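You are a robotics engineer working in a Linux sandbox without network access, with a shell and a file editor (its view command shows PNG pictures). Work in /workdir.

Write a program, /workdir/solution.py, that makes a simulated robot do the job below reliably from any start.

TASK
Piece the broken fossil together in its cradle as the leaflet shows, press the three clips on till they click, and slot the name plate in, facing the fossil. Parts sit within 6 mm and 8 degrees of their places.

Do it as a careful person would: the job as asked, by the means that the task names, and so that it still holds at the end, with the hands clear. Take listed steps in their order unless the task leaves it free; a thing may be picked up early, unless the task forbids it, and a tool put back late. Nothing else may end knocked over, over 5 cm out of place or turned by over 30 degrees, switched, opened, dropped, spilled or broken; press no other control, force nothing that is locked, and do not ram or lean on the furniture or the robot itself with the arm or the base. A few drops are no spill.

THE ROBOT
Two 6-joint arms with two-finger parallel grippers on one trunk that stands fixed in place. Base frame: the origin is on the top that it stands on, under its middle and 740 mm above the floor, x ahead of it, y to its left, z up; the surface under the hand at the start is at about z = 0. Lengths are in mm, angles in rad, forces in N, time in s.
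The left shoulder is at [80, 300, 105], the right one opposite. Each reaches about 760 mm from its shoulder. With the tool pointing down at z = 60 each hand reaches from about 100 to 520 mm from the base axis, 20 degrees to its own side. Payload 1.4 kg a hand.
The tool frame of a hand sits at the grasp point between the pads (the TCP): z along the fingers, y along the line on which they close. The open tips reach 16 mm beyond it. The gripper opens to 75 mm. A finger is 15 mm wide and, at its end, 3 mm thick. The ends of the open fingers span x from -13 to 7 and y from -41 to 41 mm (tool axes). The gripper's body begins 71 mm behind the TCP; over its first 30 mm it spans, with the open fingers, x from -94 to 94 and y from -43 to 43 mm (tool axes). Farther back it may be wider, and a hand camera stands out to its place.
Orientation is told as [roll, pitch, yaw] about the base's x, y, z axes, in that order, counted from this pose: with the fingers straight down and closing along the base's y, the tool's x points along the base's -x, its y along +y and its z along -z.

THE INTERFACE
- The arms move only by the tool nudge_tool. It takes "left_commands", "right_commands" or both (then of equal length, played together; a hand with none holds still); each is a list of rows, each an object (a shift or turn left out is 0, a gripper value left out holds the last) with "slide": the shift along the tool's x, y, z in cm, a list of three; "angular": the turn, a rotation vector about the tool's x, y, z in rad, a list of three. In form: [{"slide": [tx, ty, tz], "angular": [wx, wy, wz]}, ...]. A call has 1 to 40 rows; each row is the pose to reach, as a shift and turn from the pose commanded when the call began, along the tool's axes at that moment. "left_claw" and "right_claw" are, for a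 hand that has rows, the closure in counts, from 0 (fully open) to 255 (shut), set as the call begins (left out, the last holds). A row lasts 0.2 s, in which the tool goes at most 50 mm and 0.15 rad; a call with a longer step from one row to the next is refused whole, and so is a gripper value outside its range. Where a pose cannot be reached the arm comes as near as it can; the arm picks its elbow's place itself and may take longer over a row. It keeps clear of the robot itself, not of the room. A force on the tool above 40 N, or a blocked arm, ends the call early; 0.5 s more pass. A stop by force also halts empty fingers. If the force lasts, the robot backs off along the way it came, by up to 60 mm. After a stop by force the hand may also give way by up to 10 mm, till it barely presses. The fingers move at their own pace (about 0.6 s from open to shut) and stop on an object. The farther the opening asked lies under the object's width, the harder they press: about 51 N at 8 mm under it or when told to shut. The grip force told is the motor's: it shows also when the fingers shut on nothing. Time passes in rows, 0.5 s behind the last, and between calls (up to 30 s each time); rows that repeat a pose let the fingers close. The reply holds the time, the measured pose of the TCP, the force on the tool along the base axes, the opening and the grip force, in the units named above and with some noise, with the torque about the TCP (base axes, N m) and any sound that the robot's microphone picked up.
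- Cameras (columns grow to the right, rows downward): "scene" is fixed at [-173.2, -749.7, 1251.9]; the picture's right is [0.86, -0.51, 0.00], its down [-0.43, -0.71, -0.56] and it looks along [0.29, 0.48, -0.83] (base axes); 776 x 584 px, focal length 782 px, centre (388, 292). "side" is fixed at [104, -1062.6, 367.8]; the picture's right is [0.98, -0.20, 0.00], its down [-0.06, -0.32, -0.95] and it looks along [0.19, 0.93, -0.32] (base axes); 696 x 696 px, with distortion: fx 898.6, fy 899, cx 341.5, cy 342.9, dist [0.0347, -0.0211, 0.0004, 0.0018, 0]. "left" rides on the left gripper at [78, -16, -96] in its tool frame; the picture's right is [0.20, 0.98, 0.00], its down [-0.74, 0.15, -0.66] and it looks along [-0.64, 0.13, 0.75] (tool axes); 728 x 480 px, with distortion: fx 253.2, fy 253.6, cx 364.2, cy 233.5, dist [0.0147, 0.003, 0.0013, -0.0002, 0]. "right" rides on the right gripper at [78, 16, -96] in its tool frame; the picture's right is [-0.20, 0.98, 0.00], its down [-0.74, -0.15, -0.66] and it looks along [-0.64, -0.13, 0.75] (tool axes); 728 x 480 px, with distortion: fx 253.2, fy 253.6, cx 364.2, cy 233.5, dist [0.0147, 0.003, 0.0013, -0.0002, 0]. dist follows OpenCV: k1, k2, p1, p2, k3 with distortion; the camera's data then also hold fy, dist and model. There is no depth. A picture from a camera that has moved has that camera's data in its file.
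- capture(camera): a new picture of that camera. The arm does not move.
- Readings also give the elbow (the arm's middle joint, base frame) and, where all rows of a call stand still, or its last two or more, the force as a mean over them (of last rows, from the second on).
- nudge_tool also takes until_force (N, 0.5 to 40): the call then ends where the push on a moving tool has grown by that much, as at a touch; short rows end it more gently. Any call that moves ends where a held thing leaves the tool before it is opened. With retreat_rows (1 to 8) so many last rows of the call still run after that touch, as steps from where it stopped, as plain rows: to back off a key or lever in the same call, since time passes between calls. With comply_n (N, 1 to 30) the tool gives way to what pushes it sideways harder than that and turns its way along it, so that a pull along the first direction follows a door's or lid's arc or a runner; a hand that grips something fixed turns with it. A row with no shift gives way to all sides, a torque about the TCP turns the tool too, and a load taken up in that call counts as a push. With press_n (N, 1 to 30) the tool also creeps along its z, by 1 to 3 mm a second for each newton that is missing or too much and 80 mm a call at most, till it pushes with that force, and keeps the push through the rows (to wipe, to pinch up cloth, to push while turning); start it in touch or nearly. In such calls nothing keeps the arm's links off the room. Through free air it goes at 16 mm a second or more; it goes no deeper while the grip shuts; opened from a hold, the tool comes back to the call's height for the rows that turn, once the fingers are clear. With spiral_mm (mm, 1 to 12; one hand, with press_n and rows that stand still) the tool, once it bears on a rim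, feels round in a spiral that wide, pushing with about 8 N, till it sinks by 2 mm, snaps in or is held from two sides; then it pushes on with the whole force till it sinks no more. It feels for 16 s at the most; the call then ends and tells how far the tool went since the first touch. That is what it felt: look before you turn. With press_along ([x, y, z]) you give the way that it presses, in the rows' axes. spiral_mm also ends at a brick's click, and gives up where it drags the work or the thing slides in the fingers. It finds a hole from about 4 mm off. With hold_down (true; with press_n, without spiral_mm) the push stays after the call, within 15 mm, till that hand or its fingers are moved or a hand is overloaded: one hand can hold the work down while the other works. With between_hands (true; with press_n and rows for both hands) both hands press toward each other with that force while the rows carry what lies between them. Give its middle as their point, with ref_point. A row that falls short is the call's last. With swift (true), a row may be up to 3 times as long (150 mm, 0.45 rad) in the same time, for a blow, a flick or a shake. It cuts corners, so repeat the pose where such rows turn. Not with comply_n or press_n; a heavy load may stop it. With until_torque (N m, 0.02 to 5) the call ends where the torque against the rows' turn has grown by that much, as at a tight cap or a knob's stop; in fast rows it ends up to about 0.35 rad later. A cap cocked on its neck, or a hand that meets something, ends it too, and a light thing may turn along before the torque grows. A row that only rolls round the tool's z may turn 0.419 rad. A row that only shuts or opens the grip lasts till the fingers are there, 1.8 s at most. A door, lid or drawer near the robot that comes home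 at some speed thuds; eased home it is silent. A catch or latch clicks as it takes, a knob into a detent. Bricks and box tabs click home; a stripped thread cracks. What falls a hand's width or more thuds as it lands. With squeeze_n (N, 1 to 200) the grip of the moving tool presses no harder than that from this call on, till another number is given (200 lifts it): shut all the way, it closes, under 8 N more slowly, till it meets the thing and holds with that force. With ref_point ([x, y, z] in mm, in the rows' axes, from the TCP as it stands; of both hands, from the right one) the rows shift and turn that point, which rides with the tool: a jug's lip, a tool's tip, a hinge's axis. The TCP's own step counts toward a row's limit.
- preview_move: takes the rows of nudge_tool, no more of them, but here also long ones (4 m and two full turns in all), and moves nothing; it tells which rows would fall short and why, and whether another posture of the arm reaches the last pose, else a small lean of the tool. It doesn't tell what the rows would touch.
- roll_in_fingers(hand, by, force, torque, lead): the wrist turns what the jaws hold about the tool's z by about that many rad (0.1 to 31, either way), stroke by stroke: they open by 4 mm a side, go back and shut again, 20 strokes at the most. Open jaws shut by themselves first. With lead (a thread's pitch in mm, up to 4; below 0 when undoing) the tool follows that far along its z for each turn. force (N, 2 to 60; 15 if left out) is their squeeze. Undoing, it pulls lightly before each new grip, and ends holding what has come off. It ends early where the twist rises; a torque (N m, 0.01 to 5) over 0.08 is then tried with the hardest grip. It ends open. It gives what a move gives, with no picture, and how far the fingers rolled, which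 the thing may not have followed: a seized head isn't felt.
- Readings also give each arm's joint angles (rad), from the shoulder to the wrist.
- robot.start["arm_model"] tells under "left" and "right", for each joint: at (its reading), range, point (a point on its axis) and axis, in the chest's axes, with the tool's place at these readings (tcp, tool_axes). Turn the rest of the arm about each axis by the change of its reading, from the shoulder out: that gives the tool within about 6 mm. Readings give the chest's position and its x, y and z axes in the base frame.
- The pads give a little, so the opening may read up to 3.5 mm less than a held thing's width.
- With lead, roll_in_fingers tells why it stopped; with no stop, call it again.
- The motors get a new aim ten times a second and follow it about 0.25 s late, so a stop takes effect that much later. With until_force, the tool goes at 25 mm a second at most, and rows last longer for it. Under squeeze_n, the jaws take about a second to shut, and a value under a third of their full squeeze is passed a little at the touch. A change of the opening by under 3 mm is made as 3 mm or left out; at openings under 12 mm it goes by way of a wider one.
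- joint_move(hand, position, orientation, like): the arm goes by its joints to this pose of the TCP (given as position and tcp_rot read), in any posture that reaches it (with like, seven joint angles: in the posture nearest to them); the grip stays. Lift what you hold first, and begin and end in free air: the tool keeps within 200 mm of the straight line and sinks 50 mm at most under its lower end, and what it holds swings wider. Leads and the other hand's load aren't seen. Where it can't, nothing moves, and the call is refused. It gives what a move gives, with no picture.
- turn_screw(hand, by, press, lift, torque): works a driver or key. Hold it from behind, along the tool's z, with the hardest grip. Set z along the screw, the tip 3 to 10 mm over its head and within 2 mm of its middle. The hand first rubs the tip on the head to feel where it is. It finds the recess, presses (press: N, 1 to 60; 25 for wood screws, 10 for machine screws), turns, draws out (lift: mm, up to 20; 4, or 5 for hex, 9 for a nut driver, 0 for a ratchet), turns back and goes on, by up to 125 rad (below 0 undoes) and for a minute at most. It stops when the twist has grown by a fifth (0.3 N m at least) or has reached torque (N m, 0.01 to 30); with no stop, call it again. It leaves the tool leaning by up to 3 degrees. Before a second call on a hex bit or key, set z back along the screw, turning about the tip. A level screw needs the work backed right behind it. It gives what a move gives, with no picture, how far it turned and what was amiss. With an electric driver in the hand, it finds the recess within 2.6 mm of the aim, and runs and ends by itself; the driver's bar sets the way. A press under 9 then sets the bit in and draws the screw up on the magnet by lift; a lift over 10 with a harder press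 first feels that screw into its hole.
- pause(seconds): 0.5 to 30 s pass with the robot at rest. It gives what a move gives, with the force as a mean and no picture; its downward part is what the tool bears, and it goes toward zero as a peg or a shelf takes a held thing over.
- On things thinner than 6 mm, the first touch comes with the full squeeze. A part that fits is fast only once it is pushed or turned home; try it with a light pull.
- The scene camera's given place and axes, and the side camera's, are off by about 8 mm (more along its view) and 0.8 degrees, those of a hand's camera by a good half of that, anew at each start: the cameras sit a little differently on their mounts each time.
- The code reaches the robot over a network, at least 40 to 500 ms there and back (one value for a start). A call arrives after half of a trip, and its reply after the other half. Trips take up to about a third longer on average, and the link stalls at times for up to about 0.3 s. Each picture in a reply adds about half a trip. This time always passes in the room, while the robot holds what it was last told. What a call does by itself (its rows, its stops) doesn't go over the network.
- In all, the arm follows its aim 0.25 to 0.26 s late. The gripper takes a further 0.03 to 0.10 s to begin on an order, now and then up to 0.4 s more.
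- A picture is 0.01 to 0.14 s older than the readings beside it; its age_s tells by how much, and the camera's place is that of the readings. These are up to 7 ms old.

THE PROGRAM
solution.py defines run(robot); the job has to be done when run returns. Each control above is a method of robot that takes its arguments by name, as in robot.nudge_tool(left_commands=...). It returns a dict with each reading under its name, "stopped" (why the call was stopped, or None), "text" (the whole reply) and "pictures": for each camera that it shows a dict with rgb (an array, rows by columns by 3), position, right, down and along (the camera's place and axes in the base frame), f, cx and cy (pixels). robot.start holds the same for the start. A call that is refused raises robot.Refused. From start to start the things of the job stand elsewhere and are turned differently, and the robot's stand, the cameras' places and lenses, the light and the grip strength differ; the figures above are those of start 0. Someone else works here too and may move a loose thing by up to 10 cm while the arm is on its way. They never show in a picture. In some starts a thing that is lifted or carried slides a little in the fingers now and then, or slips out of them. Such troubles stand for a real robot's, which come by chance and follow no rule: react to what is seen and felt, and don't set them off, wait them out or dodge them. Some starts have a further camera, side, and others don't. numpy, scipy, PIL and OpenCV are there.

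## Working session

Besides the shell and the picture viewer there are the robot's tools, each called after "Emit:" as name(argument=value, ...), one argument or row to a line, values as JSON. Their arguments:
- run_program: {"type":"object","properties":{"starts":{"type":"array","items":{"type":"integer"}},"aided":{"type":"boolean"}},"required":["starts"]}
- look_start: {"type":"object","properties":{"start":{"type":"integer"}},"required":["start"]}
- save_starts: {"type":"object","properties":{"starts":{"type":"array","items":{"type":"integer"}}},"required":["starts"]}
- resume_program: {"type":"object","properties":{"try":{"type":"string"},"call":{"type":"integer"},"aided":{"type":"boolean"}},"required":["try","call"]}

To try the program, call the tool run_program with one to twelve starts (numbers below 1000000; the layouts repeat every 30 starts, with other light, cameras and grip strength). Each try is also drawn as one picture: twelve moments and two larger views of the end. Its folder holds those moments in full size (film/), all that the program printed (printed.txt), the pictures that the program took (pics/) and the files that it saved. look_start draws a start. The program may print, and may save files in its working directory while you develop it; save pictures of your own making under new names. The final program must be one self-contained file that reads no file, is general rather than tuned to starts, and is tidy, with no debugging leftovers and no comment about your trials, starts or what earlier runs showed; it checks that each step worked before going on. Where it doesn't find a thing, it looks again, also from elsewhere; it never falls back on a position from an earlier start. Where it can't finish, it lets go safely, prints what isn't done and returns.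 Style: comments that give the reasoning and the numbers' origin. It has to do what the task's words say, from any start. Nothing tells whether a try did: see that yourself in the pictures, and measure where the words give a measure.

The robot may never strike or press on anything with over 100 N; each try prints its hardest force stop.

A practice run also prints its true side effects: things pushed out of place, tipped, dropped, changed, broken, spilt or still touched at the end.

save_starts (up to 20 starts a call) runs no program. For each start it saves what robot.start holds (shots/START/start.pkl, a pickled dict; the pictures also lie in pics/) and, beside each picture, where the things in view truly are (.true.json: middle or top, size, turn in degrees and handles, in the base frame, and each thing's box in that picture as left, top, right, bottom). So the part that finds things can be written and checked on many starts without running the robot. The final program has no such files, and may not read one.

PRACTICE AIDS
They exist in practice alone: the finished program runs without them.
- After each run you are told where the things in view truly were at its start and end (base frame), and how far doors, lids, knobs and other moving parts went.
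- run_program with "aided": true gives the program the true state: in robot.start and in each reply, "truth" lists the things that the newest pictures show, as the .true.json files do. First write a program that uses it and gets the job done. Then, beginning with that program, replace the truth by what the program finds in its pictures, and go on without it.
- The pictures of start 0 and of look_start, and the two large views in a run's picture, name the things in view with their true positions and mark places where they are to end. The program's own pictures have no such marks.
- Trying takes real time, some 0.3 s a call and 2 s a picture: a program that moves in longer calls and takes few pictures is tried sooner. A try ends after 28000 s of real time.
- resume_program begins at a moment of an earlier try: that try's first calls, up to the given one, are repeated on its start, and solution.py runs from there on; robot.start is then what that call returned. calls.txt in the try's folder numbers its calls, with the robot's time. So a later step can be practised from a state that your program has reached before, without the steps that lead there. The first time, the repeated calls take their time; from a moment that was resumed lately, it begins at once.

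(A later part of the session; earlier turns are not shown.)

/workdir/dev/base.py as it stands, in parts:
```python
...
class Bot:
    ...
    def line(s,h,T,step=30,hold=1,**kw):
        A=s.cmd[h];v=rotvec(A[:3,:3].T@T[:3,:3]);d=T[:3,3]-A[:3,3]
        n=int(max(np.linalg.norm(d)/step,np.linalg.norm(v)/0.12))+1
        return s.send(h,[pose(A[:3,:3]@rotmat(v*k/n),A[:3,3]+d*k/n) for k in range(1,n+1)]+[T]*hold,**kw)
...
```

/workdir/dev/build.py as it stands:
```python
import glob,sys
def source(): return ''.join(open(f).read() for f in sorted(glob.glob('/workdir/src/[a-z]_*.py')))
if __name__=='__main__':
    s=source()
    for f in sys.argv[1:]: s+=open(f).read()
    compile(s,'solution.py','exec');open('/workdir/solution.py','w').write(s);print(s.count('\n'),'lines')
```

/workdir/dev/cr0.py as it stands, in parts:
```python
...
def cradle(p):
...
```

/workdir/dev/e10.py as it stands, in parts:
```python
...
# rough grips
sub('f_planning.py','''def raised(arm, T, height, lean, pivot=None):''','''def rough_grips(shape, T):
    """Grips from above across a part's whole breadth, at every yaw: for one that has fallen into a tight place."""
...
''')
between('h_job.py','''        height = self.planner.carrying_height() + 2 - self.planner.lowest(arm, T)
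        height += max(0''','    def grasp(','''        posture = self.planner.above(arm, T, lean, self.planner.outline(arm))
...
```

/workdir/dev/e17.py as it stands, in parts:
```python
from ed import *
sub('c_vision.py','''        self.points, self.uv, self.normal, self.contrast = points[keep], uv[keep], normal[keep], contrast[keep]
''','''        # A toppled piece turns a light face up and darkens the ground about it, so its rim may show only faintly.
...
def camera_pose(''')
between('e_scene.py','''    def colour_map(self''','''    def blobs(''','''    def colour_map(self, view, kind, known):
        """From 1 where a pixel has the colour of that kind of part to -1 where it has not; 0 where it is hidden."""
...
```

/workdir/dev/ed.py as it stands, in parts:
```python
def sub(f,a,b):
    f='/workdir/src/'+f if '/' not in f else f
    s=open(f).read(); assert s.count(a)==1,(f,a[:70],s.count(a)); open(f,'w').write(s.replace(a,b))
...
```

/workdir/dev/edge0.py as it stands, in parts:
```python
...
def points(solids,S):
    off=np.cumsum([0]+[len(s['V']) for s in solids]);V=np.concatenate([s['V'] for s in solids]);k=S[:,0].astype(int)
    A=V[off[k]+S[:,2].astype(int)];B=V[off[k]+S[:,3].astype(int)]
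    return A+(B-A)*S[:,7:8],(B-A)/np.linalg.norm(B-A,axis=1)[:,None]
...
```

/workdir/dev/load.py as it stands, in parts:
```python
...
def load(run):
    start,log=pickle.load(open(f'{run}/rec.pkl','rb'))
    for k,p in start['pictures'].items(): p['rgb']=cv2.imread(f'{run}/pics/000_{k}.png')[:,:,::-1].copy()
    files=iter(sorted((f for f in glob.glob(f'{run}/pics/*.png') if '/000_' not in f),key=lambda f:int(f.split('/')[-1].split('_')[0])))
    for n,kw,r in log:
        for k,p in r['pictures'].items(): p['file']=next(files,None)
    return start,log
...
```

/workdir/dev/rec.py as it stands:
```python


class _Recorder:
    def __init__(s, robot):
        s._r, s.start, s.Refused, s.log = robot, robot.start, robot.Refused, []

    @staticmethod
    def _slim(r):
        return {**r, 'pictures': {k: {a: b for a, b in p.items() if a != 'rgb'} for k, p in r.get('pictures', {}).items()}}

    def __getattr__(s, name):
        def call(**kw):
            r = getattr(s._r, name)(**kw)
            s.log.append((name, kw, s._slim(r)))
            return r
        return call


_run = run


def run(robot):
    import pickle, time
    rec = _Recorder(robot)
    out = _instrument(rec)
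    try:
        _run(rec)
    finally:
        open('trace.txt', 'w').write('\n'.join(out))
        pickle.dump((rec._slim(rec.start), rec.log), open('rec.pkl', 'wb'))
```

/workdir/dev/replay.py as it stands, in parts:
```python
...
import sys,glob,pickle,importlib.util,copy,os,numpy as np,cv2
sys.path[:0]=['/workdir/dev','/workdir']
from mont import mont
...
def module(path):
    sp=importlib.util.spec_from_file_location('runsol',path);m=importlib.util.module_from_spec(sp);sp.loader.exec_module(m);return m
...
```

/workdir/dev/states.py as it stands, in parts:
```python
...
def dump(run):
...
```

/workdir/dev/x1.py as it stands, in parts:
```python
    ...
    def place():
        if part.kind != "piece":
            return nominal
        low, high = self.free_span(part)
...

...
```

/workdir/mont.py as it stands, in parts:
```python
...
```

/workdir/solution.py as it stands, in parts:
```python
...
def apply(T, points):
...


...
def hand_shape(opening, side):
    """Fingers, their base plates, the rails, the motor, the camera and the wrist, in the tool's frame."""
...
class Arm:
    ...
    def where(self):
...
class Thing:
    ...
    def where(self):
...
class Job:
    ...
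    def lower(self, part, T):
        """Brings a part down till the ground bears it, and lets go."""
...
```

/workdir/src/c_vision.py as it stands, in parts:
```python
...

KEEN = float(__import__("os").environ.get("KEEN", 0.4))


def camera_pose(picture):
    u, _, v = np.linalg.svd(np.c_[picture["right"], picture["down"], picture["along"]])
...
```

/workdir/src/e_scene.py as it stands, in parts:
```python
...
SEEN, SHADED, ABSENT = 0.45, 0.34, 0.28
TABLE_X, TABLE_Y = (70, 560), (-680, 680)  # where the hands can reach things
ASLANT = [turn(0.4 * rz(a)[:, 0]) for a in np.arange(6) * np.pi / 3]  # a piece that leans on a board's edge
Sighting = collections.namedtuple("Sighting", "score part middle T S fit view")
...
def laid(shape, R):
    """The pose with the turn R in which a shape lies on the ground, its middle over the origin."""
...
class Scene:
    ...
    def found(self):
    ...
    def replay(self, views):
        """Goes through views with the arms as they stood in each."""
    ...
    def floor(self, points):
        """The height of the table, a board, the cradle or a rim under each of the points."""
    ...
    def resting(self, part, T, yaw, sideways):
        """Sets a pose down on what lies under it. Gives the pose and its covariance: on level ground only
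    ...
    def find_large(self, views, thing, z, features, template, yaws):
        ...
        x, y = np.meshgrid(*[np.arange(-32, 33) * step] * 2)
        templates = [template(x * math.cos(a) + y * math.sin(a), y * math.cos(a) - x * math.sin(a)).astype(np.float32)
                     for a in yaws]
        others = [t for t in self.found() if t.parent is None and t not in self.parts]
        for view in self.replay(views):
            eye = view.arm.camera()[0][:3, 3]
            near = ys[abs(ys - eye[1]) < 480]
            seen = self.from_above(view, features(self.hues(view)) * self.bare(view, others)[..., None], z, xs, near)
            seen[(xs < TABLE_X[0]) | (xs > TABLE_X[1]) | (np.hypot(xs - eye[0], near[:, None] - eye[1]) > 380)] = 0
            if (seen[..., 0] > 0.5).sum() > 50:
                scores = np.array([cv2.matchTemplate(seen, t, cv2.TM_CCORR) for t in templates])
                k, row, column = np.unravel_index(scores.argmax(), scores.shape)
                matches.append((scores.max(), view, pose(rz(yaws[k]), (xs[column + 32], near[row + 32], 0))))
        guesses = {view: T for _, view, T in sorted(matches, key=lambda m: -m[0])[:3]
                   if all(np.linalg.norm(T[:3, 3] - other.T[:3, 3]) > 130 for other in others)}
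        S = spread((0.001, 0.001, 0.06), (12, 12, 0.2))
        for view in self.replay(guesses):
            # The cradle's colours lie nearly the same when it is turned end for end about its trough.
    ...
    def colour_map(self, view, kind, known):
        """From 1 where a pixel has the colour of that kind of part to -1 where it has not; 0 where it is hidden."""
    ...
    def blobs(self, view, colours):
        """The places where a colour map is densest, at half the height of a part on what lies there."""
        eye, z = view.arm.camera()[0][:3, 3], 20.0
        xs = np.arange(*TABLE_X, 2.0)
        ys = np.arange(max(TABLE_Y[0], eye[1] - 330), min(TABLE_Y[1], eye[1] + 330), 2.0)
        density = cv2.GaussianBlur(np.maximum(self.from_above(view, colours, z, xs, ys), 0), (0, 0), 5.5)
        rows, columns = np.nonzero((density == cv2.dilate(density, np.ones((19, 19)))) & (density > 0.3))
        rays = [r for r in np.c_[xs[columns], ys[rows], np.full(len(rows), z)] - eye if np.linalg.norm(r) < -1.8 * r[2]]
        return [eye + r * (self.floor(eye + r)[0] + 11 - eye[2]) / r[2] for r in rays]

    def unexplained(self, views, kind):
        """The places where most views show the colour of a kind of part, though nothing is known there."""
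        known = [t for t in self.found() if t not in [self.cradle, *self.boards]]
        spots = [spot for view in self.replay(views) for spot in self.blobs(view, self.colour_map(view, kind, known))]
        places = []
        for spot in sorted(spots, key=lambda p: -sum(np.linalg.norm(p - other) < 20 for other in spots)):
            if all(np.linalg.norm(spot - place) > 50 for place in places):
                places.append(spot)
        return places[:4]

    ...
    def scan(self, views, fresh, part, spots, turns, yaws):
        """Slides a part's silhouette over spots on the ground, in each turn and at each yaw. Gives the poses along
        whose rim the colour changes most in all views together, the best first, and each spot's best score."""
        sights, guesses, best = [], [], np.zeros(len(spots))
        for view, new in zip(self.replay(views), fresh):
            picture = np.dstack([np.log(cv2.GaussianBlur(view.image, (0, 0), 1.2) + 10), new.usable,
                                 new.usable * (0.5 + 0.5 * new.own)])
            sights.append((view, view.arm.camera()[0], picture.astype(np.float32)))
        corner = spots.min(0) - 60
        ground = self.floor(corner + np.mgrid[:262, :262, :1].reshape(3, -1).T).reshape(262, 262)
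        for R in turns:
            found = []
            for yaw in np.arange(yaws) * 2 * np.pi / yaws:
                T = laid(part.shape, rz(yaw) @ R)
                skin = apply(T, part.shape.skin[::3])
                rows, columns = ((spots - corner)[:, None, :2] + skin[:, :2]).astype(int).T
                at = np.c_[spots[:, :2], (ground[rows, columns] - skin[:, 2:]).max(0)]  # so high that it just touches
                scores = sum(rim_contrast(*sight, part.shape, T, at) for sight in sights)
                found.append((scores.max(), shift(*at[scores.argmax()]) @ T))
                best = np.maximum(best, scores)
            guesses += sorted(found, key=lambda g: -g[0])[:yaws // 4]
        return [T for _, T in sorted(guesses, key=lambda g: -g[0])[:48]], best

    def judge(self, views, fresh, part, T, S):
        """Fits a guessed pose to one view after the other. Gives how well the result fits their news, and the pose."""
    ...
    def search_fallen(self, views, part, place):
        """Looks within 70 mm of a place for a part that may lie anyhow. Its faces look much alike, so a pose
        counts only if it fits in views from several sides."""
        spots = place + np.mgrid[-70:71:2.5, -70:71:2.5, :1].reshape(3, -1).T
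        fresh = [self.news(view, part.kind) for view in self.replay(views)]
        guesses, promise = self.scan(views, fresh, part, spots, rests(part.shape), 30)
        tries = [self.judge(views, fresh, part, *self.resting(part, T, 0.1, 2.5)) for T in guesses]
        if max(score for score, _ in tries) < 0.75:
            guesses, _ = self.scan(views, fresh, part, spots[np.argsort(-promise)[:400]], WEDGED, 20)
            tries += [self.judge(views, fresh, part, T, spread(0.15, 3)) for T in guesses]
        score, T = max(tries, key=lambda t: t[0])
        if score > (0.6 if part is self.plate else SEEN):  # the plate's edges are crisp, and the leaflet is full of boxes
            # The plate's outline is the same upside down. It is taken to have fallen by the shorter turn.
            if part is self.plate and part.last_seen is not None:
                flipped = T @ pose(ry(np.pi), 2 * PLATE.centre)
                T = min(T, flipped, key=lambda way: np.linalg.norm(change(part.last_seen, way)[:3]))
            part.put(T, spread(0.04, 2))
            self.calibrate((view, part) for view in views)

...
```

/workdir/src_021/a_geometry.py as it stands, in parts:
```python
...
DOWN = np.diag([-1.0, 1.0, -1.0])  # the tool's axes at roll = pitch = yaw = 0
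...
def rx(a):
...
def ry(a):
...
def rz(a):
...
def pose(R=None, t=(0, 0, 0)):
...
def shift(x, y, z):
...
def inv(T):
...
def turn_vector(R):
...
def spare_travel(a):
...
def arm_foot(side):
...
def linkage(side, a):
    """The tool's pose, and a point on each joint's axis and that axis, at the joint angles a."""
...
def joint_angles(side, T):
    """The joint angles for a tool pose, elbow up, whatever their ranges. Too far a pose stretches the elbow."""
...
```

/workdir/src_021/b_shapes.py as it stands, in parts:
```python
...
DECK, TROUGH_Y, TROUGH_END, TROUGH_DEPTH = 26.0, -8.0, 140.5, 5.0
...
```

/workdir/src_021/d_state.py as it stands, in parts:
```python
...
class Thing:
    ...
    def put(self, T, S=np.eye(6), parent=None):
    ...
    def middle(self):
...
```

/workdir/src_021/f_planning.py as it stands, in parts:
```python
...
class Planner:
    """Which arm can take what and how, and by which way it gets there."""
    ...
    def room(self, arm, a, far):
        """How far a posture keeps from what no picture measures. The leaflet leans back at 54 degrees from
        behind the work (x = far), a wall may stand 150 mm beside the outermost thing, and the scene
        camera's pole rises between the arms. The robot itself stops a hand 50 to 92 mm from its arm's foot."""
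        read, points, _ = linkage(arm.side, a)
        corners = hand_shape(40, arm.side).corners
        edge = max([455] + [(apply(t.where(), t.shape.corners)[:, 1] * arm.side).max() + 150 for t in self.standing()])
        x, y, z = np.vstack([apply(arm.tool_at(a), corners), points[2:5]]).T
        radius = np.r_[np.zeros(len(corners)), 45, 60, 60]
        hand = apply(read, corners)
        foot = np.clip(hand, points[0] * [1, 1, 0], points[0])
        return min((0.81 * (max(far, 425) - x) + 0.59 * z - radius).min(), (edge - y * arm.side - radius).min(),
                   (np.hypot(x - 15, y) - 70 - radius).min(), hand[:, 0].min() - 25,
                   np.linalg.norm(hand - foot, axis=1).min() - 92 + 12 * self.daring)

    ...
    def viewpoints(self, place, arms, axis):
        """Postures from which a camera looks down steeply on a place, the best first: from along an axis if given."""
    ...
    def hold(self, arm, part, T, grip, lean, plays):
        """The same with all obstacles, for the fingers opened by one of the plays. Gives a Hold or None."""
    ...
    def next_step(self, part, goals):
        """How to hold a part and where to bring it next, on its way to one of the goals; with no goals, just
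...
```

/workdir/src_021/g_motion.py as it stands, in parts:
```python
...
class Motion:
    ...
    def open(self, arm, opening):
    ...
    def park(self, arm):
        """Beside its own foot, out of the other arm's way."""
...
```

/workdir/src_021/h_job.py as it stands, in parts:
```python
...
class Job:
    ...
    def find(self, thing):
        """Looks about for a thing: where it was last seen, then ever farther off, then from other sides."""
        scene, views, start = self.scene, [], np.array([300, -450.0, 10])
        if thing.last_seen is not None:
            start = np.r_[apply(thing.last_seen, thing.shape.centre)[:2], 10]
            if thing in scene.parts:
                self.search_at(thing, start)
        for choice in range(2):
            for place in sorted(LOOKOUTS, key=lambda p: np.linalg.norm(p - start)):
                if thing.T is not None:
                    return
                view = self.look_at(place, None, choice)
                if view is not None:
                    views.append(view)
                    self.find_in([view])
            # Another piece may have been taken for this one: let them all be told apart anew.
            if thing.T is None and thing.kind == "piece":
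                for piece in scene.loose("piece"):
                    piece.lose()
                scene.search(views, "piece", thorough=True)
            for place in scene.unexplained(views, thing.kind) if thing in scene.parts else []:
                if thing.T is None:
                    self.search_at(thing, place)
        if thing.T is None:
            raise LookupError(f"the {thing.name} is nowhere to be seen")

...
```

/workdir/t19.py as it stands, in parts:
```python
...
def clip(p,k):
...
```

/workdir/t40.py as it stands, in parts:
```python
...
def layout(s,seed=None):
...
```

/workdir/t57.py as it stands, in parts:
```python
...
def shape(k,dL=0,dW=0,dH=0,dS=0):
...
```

```bash
cd /workdir && cat > dev/x3.py <<'EOF'

def _jobrun(self):
    import pickle
    rng = np.random.default_rng(int(self.scene.arms[0].joints[1] * 1e4) % 1000)
    m, probes = self.motion, []
    for arm in self.scene.arms:
        m.park(arm)
    for arm in self.scene.arms:
        base = inv(linkage(arm.side, arm.command)[0])
        n = 0
        while n < 330:
            T = pose(ry(rng.uniform(-0.5, 0.5)) @ rx(rng.uniform(-0.5, 0.5)) @ rz(rng.uniform(-3.14, 3.14)) @ DOWN,
                     (rng.uniform(-10, 140), arm.side * rng.uniform(40, 580), rng.uniform(20, 130)))
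            a = joint_angles(arm.side, T)
            if spare_travel(a) < 0.03: continue
            n += 1
            D = base @ T
            try:
                text = self.robot.preview_move(**{arm.name + "_commands": [{"slide": (D[:3, 3] / 10).tolist(), "angular": turn_vector(D[:3, :3]).tolist()}]})["text"]
            except self.robot.Refused as e:
                text = "REFUSED " + str(e)
            probes.append((arm.side, a, text))
    pickle.dump(probes, open("x3.pkl", "wb"))


Job.robot = None
_init = Job.__init__
def _new(self, robot):
    _init(self, robot); self.robot = robot
Job.__init__ = _new
Job.run = _jobrun
EOF
python dev/build.py dev/x3.py
```

```text
2274 lines
```

Emit:
run_program(
  starts=[89,66],
  aided=true,
)

```text
start 89: the program ran to its end; ended at 182 s after 662 calls; force stops 0; side effects: none; picture: runs/022_start89/film.png
truly, at the start (base frame, mm): fossil cradle middle [338.0, -35.0, 18.0], turned -90.0 degrees; fossil piece middle [341.0, 177.0, 20.0], turned 77.0 degrees; fossil piece middle [236.0, -297.0, 20.0], turned 178.0 degrees; fossil piece middle [429.0, 311.0, 20.0], turned -55.0 degrees; fossil piece middle [265.0, 207.0, 20.0], turned -98.0 degrees; fossil piece middle [407.0, -275.0, 20.0], turned -73.0 degrees; fossil piece middle [251.0, 300.0, 20.0], turned -149.0 degrees; fossil piece middle [429.0, 209.0, 20.0], turned -84.0 degrees; fossil piece middle [307.0, -291.0, 20.0], turned -9.0 degrees; fossil piece middle [347.0, 311.0, 20.0], turned -104.0 degrees; name plate middle [418.0, -382.0, 32.0], turned -91.0 degrees; bridge clip middle [224.0, -252.0, 21.0], turned 82.0 degrees; bridge clip middle [356.0, -427.0, 21.0], turned -20.0 degrees; bridge clip middle [115.0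, -461.0, 6.0], turned -92.0 degrees; shard board middle [347.0, 260.0, 6.0], turned -90.0 degrees; clip board middle [325.0, -330.0, 9.0], turned -91.0 degrees
truly, at the end (base frame, mm): fossil cradle middle [338.0, -35.0, 18.0], turned -90.0 degrees; fossil piece middle [341.0, 177.0, 20.0], turned 77.0 degrees; fossil piece middle [236.0, -297.0, 20.0], turned 178.0 degrees; fossil piece middle [429.0, 311.0, 20.0], turned -55.0 degrees; fossil piece middle [265.0, 207.0, 20.0], turned -98.0 degrees; fossil piece middle [407.0, -275.0, 20.0], turned -73.0 degrees; fossil piece middle [251.0, 300.0, 20.0], turned -149.0 degrees; fossil piece middle [429.0, 209.0, 20.0], turned -84.0 degrees; fossil piece middle [307.0, -291.0, 20.0], turned -9.0 degrees; fossil piece middle [347.0, 311.0, 20.0], turned -104.0 degrees; name plate middle [418.0, -382.0, 32.0], turned -91.0 degrees; bridge clip middle [224.0, -252.0, 21.0], turned 82.0 degrees; bridge clip middle [356.0, -427.0, 21.0], turned -20.0 degrees; bridge clip middle [115.0, -461.0, 6.0], turned -92.0 degrees; clip board middle [325.0, -330.0, 9.0], turned -91.0 degrees; shard board middle [347.0, 260.0, 6.0], turned -90.0 degrees

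start 66: the program ran to its end; ended at 204 s after 662 calls; force stops 0; side effects: none; picture: runs/022_start66/film.png
truly, at the start (base frame, mm): fossil cradle middle [315.0, -97.0, 18.0], turned 177.0 degrees; fossil piece middle [221.0, 205.0, 20.0], turned -48.0 degrees; fossil piece middle [197.0, -457.0, 11.0], turned -99.0 degrees; fossil piece middle [364.0, 296.0, 20.0], turned -134.0 degrees; fossil piece middle [236.0, 265.0, 20.0], turned 8.0 degrees; fossil piece middle [433.0, -274.0, 20.0], turned -7.0 degrees; fossil piece middle [258.0, 350.0, 20.0], turned -158.0 degrees; fossil piece middle [397.0, 197.0, 21.0], turned 54.0 degrees; fossil piece middle [308.0, -286.0, 20.0], turned -145.0 degrees; fossil piece middle [307.0, 226.0, 20.0], turned -24.0 degrees; name plate middle [430.0, -376.0, 32.0], turned -89.0 degrees; bridge clip middle [341.0, -404.0, 15.0], turned -73.0 degrees; bridge clip middle [269.0, -447.0, 21.0], turned 12.0 degrees; bridge clip middle [202.0, -243.0, 21.0], turned -149.0 degrees; shard board middle [310.0, 279.0, 6.0], turned -96.0 degrees; clip board middle [334.0, -327.0, 9.0], turned -89.0 degrees
truly, at the end (base frame, mm): fossil cradle middle [315.0, -97.0, 18.0], turned 177.0 degrees; fossil piece middle [221.0, 205.0, 20.0], turned -48.0 degrees; fossil piece middle [197.0, -457.0, 11.0], turned -99.0 degrees; fossil piece middle [364.0, 296.0, 20.0], turned -134.0 degrees; fossil piece middle [236.0, 265.0, 20.0], turned 8.0 degrees; fossil piece middle [433.0, -274.0, 20.0], turned -7.0 degrees; fossil piece middle [258.0, 350.0, 20.0], turned -158.0 degrees; fossil piece middle [397.0, 197.0, 21.0], turned 54.0 degrees; fossil piece middle [308.0, -286.0, 20.0], turned -145.0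 degrees; fossil piece middle [307.0, 226.0, 20.0], turned -24.0 degrees; name plate middle [430.0, -376.0, 32.0], turned -89.0 degrees; bridge clip middle [341.0, -404.0, 15.0], turned -73.0 degrees; bridge clip middle [269.0, -447.0, 21.0], turned 12.0 degrees; bridge clip middle [202.0, -243.0, 21.0], turned -149.0 degrees; shard board middle [310.0, 279.0, 6.0], turned -96.0 degrees; clip board middle [334.0, -327.0, 9.0], turned -89.0 degrees
```

```bash
cd /workdir && python dev/build.py dev/trace.py dev/rec.py && cat > t84.py <<'EOF'
import sys,glob,pickle,re,collections
sys.path[:0]=['/workdir/dev','/workdir']
from replay import *
m=module('solution.py')
import matplotlib;matplotlib.use('Agg')
import matplotlib.pyplot as plt
fig,ax=plt.subplots(2,2,figsize=(16,11))
for k,run in enumerate(['022_start89','022_start66']):
    P=pickle.load(open(f'runs/{run}/x3.pkl','rb'))
    c=collections.Counter(re.sub(r'-?[\d.]+','#',t)[:230] for s,a,t in P)
    for t,n in c.most_common(8): print(n,repr(t))
    for s,a,t in P:
        T,pts,_=m.linkage(s,a);h=m.apply(T,m.hand_shape(75,s).corners)
        bad='short' in t or 'REFUSED' in t
        i=h[:,0].argmin()
        foot=np.clip(h,pts[0]*[1,1,0],pts[0]);df=np.linalg.norm(h-foot,axis=1).min()
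        ax[k,0].plot(T[1,3],T[0,3],'r.' if bad else 'g.')
        if df>92: ax[k,1].plot(h[i,1],h[i,0],'r.' if bad else 'g.')
plt.tight_layout();plt.savefig('v/a.png',dpi=80)
EOF
python t84.py
```

```text
2342 linesTraceback (most recent call last):
  File "/workdir/t84.py", line 5, in <module>
    import matplotlib;matplotlib.use('Agg')
    ^^^^^^^^^^^^^^^^^
ModuleNotFoundError: No module named 'matplotlib'
```

```bash
cd /workdir && cat > t84.py <<'EOF'
import sys,glob,pickle,re,collections
sys.path[:0]=['/workdir/dev','/workdir']
from replay import *
m=module('solution.py')
im=np.full((1000,1400,3),255,np.uint8)
def px(x,y,r): return (int(700-y),int(r*250+170-x))
for r in range(4):
    for x in range(-50,151,50): cv2.line(im,px(x,700,r),px(x,-700,r),(0,0,0) if x==0 else (220,220,220),1)
    for y in range(-600,601,100): cv2.line(im,px(-60,y,r),px(160,y,r),(220,220,220),1)
for k,run in enumerate(['022_start89','022_start66']):
    P=pickle.load(open(f'runs/{run}/x3.pkl','rb'))
    c=collections.Counter(re.sub(r'-?[\d.]+','#',t)[:230] for s,a,t in P)
    for t,n in c.most_common(8): print(n,repr(t))
    for s,a,t in P:
        T,pts,_=m.linkage(s,a);h=m.apply(T,m.hand_shape(75,s).corners)
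        bad='short' in t and 'no row' not in t.lower() or 'REFUSED' in t
        i=h[:,0].argmin();col=(0,0,255) if bad else (0,160,0)
        foot=np.clip(h,pts[0]*[1,1,0],pts[0]);df=np.linalg.norm(h-foot,axis=1).min()
        cv2.circle(im,px(T[0,3],T[1,3],2*k),3,col,-1)
        if df>92: cv2.circle(im,px(h[i,0],h[i,1],2*k+1),3,col,-1)
cv2.imwrite('v/a.png',im)
EOF
python t84.py
```

```text
235 'every row is in reach'
96 "left hand would fall short: row # (row #: the arm would meet the robot's body; short by # mm and # rad; no clear posture reaches the last pose from here)"
92 "right hand would fall short: row # (row #: the arm would meet the robot's body; short by # mm and # rad; no clear posture reaches the last pose from here)"
61 "right hand would fall short: row # (row #: the arm would meet the robot's body; short by # mm and # rad; no clear posture reaches the last pose from here; it does with the tool turned by [#, #, #] rad about the base axes)"
53 "left hand would fall short: row # (row #: the arm would meet the robot's body; short by # mm and # rad; no clear posture reaches the last pose from here; it does with the tool turned by [#, #, #] rad about the base axes)"
41 "left hand would fall short: row # (row #: the arm would meet the robot's body; short by # mm and # rad; another posture of the arm reaches the last pose)"
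40 "right hand would fall short: row # (row #: the arm would meet the robot's body; short by # mm and # rad; another posture of the arm reaches the last pose)"
20 'left hand would fall short: row # (row #: joint # at its end (# is at the shoulder); short by # mm and # rad; another posture of the arm reaches the last pose)'
248 'every row is in reach'
98 "right hand would fall short: row # (row #: the arm would meet the robot's body; short by # mm and # rad; no clear posture reaches the last pose from here)"
88 "left hand would fall short: row # (row #: the arm would meet the robot's body; short by # mm and # rad; no clear posture reaches the last pose from here)"
61 "left hand would fall short: row # (row #: the arm would meet the robot's body; short by # mm and # rad; no clear posture reaches the last pose from here; it does with the tool turned by [#, #, #] rad about the base axes)"
55 "right hand would fall short: row # (row #: the arm would meet the robot's body; short by # mm and # rad; no clear posture reaches the last pose from here; it does with the tool turned by [#, #, #] rad about the base axes)"
42 "right hand would fall short: row # (row #: the arm would meet the robot's body; short by # mm and # rad; another posture of the arm reaches the last pose)"
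36 "left hand would fall short: row # (row #: the arm would meet the robot's body; short by # mm and # rad; another posture of the arm reaches the last pose)"
10 'left hand would fall short: row # (row #: joint # at its end (# is at the shoulder); short by # mm and # rad; another posture of the arm reaches the last pose)'
```

View /workdir/v/a.png

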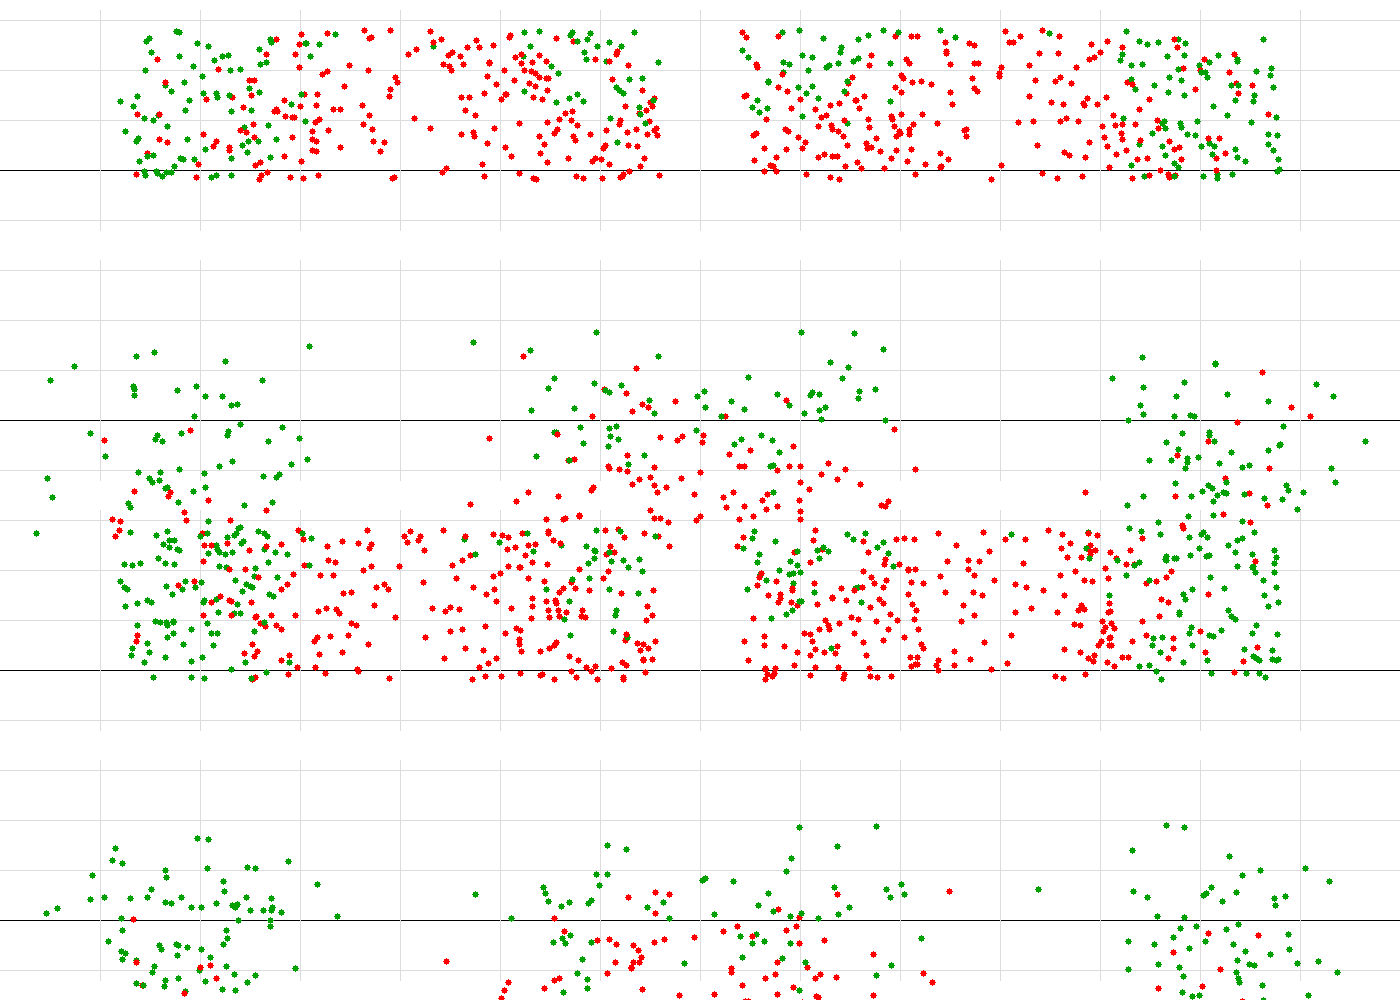

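```bash
cd /workdir && cat > t85.py <<'EOF'
import sys,glob,pickle,re,collections
sys.path[:0]=['/workdir/dev','/workdir']
from replay import *
m=module('solution.py')
R=[]
for run in ['022_start89','022_start66']:
    for s,a,t in pickle.load(open(f'runs/{run}/x3.pkl','rb')):
        T,pts,_=m.linkage(s,a);h=m.apply(T,m.hand_shape(40,s).corners)
        st=0 if 'every row' in t else 2 if 'no clear' in t else 1
        foot=np.clip(h,pts[0]*[1,1,0],pts[0]);df=np.linalg.norm(h-foot,axis=1).min()
        x,y,z=np.vstack([h,pts[2:5]]).T;rad=np.r_[np.zeros(len(h)),45,60,60]
        pole=(np.hypot(x-15,y)-70-rad).min()
        inner=np.where(h[:,1]*s<300,h[:,0],999).min()
        R.append((st,df,pole,inner,T[1,3]*s,T[0,3],T[2,3],abs(a[0])))
R=np.array(R)
def show(name,sel): print('%-44s'%name,[(R[sel,0]==k).sum() for k in range(3)])
out=R[:,4]>300
for lo,hi in ((92,999),(80,92),(68,80),(56,68),(40,56)):
    f=(R[:,1]>lo)&(R[:,1]<=hi)
    show('outer foot %d'%lo,out&f)
    show('inner foot %d pole>0 x>25'%lo,~out&f&(R[:,2]>0)&(R[:,3]>25))
    show('inner foot %d pole>0 x 0..25'%lo,~out&f&(R[:,2]>0)&(R[:,3]<25)&(R[:,3]>0))
    show('inner foot %d pole>0 x<0'%lo,~out&f&(R[:,2]>0)&(R[:,3]<0))
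print(R[~out&(R[:,1]>92)&(R[:,2]>0)&(R[:,0]==2)].round())
print(R[out&(R[:,1]>92)&(R[:,0]==2)].round())
EOF
python t85.py
```

```text
outer foot 92                                [np.int64(302), np.int64(66), np.int64(13)]
inner foot 92 pole>0 x>25                    [np.int64(34), np.int64(2), np.int64(0)]
inner foot 92 pole>0 x 0..25                 [np.int64(9), np.int64(2), np.int64(1)]
inner foot 92 pole>0 x<0                     [np.int64(10), np.int64(31), np.int64(8)]
outer foot 80                                [np.int64(15), np.int64(14), np.int64(14)]
inner foot 80 pole>0 x>25                    [np.int64(3), np.int64(0), np.int64(7)]
inner foot 80 pole>0 x 0..25                 [np.int64(1), np.int64(3), np.int64(1)]
inner foot 80 pole>0 x<0                     [np.int64(1), np.int64(4), np.int64(8)]
outer foot 68                                [np.int64(9), np.int64(7), np.int64(23)]
inner foot 68 pole>0 x>25                    [np.int64(2), np.int64(1), np.int64(1)]
inner foot 68 pole>0 x 0..25                 [np.int64(1), np.int64(1), np.int64(4)]
inner foot 68 pole>0 x<0                     [np.int64(2), np.int64(1), np.int64(16)]
outer foot 56                                [np.int64(8), np.int64(6), np.int64(34)]
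inner foot 56 pole>0 x>25                    [np.int64(1), np.int64(1), np.int64(4)]
inner foot 56 pole>0 x 0..25                 [np.int64(2), np.int64(0), np.int64(8)]
inner foot 56 pole>0 x<0                     [np.int64(0), np.int64(4), np.int64(22)]
outer foot 40                                [np.int64(3), np.int64(2), np.int64(54)]
inner foot 40 pole>0 x>25                    [np.int64(0), np.int64(1), np.int64(14)]
inner foot 40 pole>0 x 0..25                 [np.int64(0), np.int64(0), np.int64(5)]
inner foot 40 pole>0 x<0                     [np.int64(0), np.int64(3), np.int64(30)]
[[   2.   95.   52.  -40.  147.   76.   54.    1.]
 [   2.  104.   24.  -49.  119.   44.   31.    1.]
 [   2.  109.   21.  -64.  144.   49.   49.    1.]
 [   2.   96.   23.  -52.  152.   92.   44.    2.]
 [   2.  122.   18.  -21.  151.   52.   34.    1.]
 [   2.   98.   41.  -83.  144.   28.   34.    1.]
 [   2.  126.   21.    2.  147.   69.   57.    1.]
 [   2.  107.    4. -113.  177.   -8.   26.    2.]
 [   2.  117.   10.  -78.  136.   17.   27.    1.]]
[[  2. 103.  29. 999. 468.  73.  36.   1.]
 [  2.  93. 133. 999. 422.  59.  52.   1.]
 [  2.  96. 104. 999. 448.  74.  25.   2.]
 [  2.  99. 176. 999. 399. 136.  40.   1.]
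 [  2. 106. 258. 999. 432.  85.  23.   1.]
 [  2. 103. 172. 999. 427.  20.  46.   2.]
 [  2.  98. 181. 999. 423.  31.  51.   2.]
 [  2. 106. 152. 999. 440.  29.  30.   2.]
 [  2. 119. 131. 999. 478. 123.  22.   2.]
 [  2. 124. 232. 999. 448.  25.  22.   1.]
 [  2. 104. 181. 999. 442.  92.  32.   2.]
 [  2.  97. 217. 999. 419.  40.  48.   2.]
 [  2.  93.  60. 999. 506.  18.  59.   1.]]
```

```bash
cd /workdir/dev && cat > e18.py <<'EOF'
from ed import *
sub('c_vision.py','''KEEN = float(__import__("os").environ.get("KEEN", 0.4))


''','')
sub('c_vision.py','*= KEEN','*= 0.3')
sub('e_scene.py','''TABLE_X, TABLE_Y = (70, 560), (-680, 680)  # where the hands can reach things
''','''TABLE_X, TABLE_Y = (0, 560), (-680, 680)  # where the hands can reach things
POLE = np.array([15.0, 0.0])  # the scene camera's, between the arms
POSTS = np.array([POLE, arm_foot(1)[:2], arm_foot(-1)[:2]])  # dark like pieces; within 85 mm nothing can be taken
''')
sub('e_scene.py','''            seen[(xs < TABLE_X[0]) | (xs > TABLE_X[1]) | (np.hypot(xs - eye[0], near[:, None] - eye[1]) > 380)] = 0
''','''            # They lie ahead of the arms' feet. Behind these a wooden floor may show.
            seen[(xs < 70) | (xs > TABLE_X[1]) | (np.hypot(xs - eye[0], near[:, None] - eye[1]) > 380)] = 0
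''')
sub('e_scene.py','''        return [eye + r * (self.floor(eye + r)[0] + 11 - eye[2]) / r[2] for r in rays]
''','''        places = [eye + r * (self.floor(eye + r)[0] + 11 - eye[2]) / r[2] for r in rays]
        return [place for place in places if np.linalg.norm(POSTS - place[:2], axis=1).min() > 85]

    def far_limit(self, part):
        """Beyond this x a part cannot have fallen. The leaflet stands there, whose drawings look like parts."""
        placed = [(t.shape, t.where()) for t in self.found()] + [(part.shape, part.last_seen)]
        return max([425] + [apply(T, shape.corners)[:, 0].max() + 10 for shape, T in placed if T is not None])
''')
sub('e_scene.py','''    def unexplained(self, views, kind):
        """The places where most views show the colour of a kind of part, though nothing is known there."""
        known = [t for t in self.found() if t not in [self.cradle, *self.boards]]
        spots = [spot for view in self.replay(views) for spot in self.blobs(view, self.colour_map(view, kind, known))]
        places = []
''','''    def unexplained(self, views, part):
        """The places where most views show the colour of a part, though nothing is known there."""
        known, limit, places = [t for t in self.found() if t not in [self.cradle, *self.boards]], self.far_limit(part), []
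        spots = [spot for view in self.replay(views) for spot in self.blobs(view, self.colour_map(view, part.kind, known))
                 if spot[0] < limit]
''')
sub('e_scene.py','''        tries = [self.judge(views, fresh, part, *self.resting(part, T, 0.1, 2.5)) for T in guesses]
''','''        tries = [self.judge(views, fresh, part, *self.resting(part, T, 0.1, 2.5)) for T in guesses]
''')
sub('e_scene.py','''.reshape(3, -1).T
        fresh =''','''.reshape(3, -1).T
        spots[:, 0] = np.minimum(spots[:, 0], self.far_limit(part))
        fresh =''')
sub('h_job.py','scene.unexplained(views, thing.kind)','scene.unexplained(views, thing)')
sub('f_planning.py','''        camera's pole rises between the arms. The robot itself stops a hand 50 to 92 mm from its arm's foot."""''',
'''        camera's pole rises between the arms. The robot itself stops a hand 50 to 92 mm from its arm's foot,
        and soon after it passes between the foot and the pole."""''')
sub('f_planning.py','''                   (np.hypot(x - 15, y) - 70 - radius).min(), hand[:, 0].min() - 25,
''','''                   (np.hypot(x - POLE[0], y - POLE[1]) - 70 - radius).min(),
                   hand[abs(hand[:, 1]) < abs(points[0, 1]), 0].min(initial=500) - 25 + 25 * self.daring,
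''')
EOF
python e18.py && cd .. && python dev/build.py dev/trace.py dev/rec.py && cat t40.py && ./tr 021_start89 330 420 | cut -c1-200 | head -60
```

```text
2351 lines
from dev.load import *
def layout(s,seed=None):
    st=pickle.load(open(f'shots/{s}/start.pkl','rb'));S=Scene(st);th=truth('start%d'%s)
    if seed is not None:
        rng=np.random.default_rng(seed)
        for a in S.arms: a.errors[:6]+=rng.normal(size=6)*Arm.DEVIATION[:6]*0.8
    def P(t,sh,z=None):
        R=rz(np.radians(t['yaw']))@ry(np.pi/2 if t['tilt']>60 else 0);T=pose(R,np.array(t['centre'])-R@sh.centre)
        if z is not None: T[2,3]=z
        return T
    I=np.eye(6)
    S.cradle.put(P([t for t in th if 'cradle' in t['name']][0],CRADLE,0),I)
    for b,t in zip(S.boards,[t for t in th if 'board' in t['name']]): b.put(P(t,BOARD,0),I)
    tp=[t for t in th if t['name']=='fossil piece'];tp.sort(key=lambda t:t['size'][1])
    if len(tp)<9 or len([t for t in th if t['name']=='bridge clip'])<3: print('incomplete truth',len(tp))
    for p,t in list(zip(S.pieces,tp))+list(zip(S.clips,[t for t in th if t['name']=='bridge clip'])):
        T=S.resting(p,P(t,p.shape),0.1,1)[0];T[2,3]=max(T[2,3],P(t,p.shape)[2,3]-1);p.put(T,I)
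    T=P([t for t in th if 'plate' in t['name']][0],PLATE,9);S.plate.put(T,I);S.stand.put(T,I)
    return S
def simulate(s,seed=None):
    S=layout(s,seed);PL=Planner(S);C=S.cradle.T;out='%2d '%s;t0=time.time()
    todo=[(S.pieces[k],C@shift(PIECE_X[k],TROUGH_Y,DECK+.3),'p%d'%k) for k in range(8,-1,-1)]+[(c,C@shift(x,TROUGH_Y,DECK),'c') for c,x in zip(S.clips,STUDS_X)]+[(S.plate,C@shift(0,SLOT_Y,DECK),'P')]
    for part,goal,nm in todo:
        if part.T is None: continue
        out+=' '+nm+':'
        for n in range(4):
            st=PL.next_step(part,[goal]+[goal@pose(rz(np.pi))]*(part.kind=='clip'))
            if st is None: out+='FAIL';break
            out+=st.hold.arm.name[0].upper()+{'home':'','down':'v','pass':'>'}[st.kind]
            if PL.daring: out+='D%d'%PL.daring
            if st.cost>5: out+='(%.0f)'%st.cost
            if st.kind=='pass': part.put(inv(st.taker.grip.G),np.eye(6),st.taker.arm);part.grip=st.taker.grip
            else: part.put(st.T,np.eye(6))
            if st.kind=='home': break
        part.put(goal,np.eye(6));part.done=True
    print(out,'%.0fs'%(time.time()-t0),flush=True)
if __name__=='__main__':
    for s in sys.argv[1:]: simulate(int(s))
```

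```bash
cd /workdir && cat > t86.py <<'EOF'
from t40 import *
kind=sys.argv[1]
S=layout(29,1);C=S.cradle.T;rng=np.random.default_rng(0)
part=S.clips[0] if kind=='clip' else S.pieces[4]
goal=C@(shift(0,TROUGH_Y,DECK))
for y in (-600,-540,-467,-430,-400,-170,-130,-90,-40):
    out='%5d '%y
    for x in (10,44,80,115):
        PL=Planner(S);yaw=rng.uniform(0,6.28) if (x,y)!=(44,-467) else np.radians(-92)
        part.put(shift(x,y,0)@laid(part.shape,rz(yaw)@(ry(np.pi/2) if kind=='clip' else np.eye(3))),np.eye(6))
        st=PL.next_step(part,[goal]+[goal@pose(rz(np.pi))]*(kind=='clip'))
        out+='%-22s'%(('-' if st is None else '%s %s D%d %.0f'%(st.hold.arm.name[0],st.kind,PL.daring,st.cost))+' v%d'%len(PL.viewpoints(part.middle(),S.arms,None)))
    print(out,flush=True)
EOF
export OMP_NUM_THREADS=1; (timeout 550 python t86.py clip > o1.txt 2>&1 & timeout 550 python t86.py piece > o2.txt 2>&1; wait); cat o1.txt o2.txt
```

```text
 -600 r pass D0 3 v28       r pass D0 3 v28       r pass D0 3 v28       r pass D0 3 v28       
 -540 r pass D0 3 v28       r pass D0 3 v28       r pass D0 3 v28       r pass D0 3 v27       
 -467 r pass D0 3 v25       r pass D0 4 v24       r pass D0 3 v26       r pass D0 7 v26       
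 -430 r pass D0 3 v21       r pass D0 3 v21       r pass D3 4 v23       r pass D0 3 v24       
 -400 r pass D2 4 v12       r pass D1 3 v9        r pass D0 3 v9        r pass D0 4 v18       
 -170 r pass D2 4 v4        r pass D3 4 v15       r pass D1 4 v14       l pass D0 4 v22       
 -130 r pass D3 5 v7        r pass D1 4 v4        r pass D0 4 v8        r pass D0 4 v23       
  -90 r pass D3 5 v1        l down D3 22 v1       r pass D0 4 v6        l pass D0 3 v13       
  -40 - v0                  - v0                  - v2                  l pass D0 4 v8        
 -600 r down D0 4 v28       r home D0 1 v28       r home D0 1 v28       r home D0 1 v28       
 -540 r down D0 4 v28       r home D0 1 v28       r home D0 1 v28       r down D0 4 v27       
 -467 r home D0 1 v25       r down D0 7 v24       r home D0 1 v26       r down D0 8 v26       
 -430 r home D0 1 v20       r down D0 10 v20      r home D0 2 v22       r down D0 5 v25       
 -400 r down D0 6 v9        r down D1 10 v9       r home D2 1 v11       r down D0 6 v14       
 -170 r down D3 6 v6        r down D1 6 v4        r down D0 6 v8        l home D0 1 v22       
 -130 - v7                  r down D2 6 v8        r down D0 5 v8        r home D0 1 v23       
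  -90 - v1                  - v1                  l down D1 14 v8       l home D0 1 v12       
  -40 - v0                  - v0                  - v2                  l down D0 7 v8        
```

```bash
cd /workdir && export OMP_NUM_THREADS=1 && cp solution.py sol_dev.py && sed -i "s#m=module('solution.py')#m=module('sol_dev.py')#" t83.py && (nohup python t83.py states/01*.pkl states/020*.pkl > o75.txt 2>&1 &) ; sleep 1; echo started
```

```text
started
```

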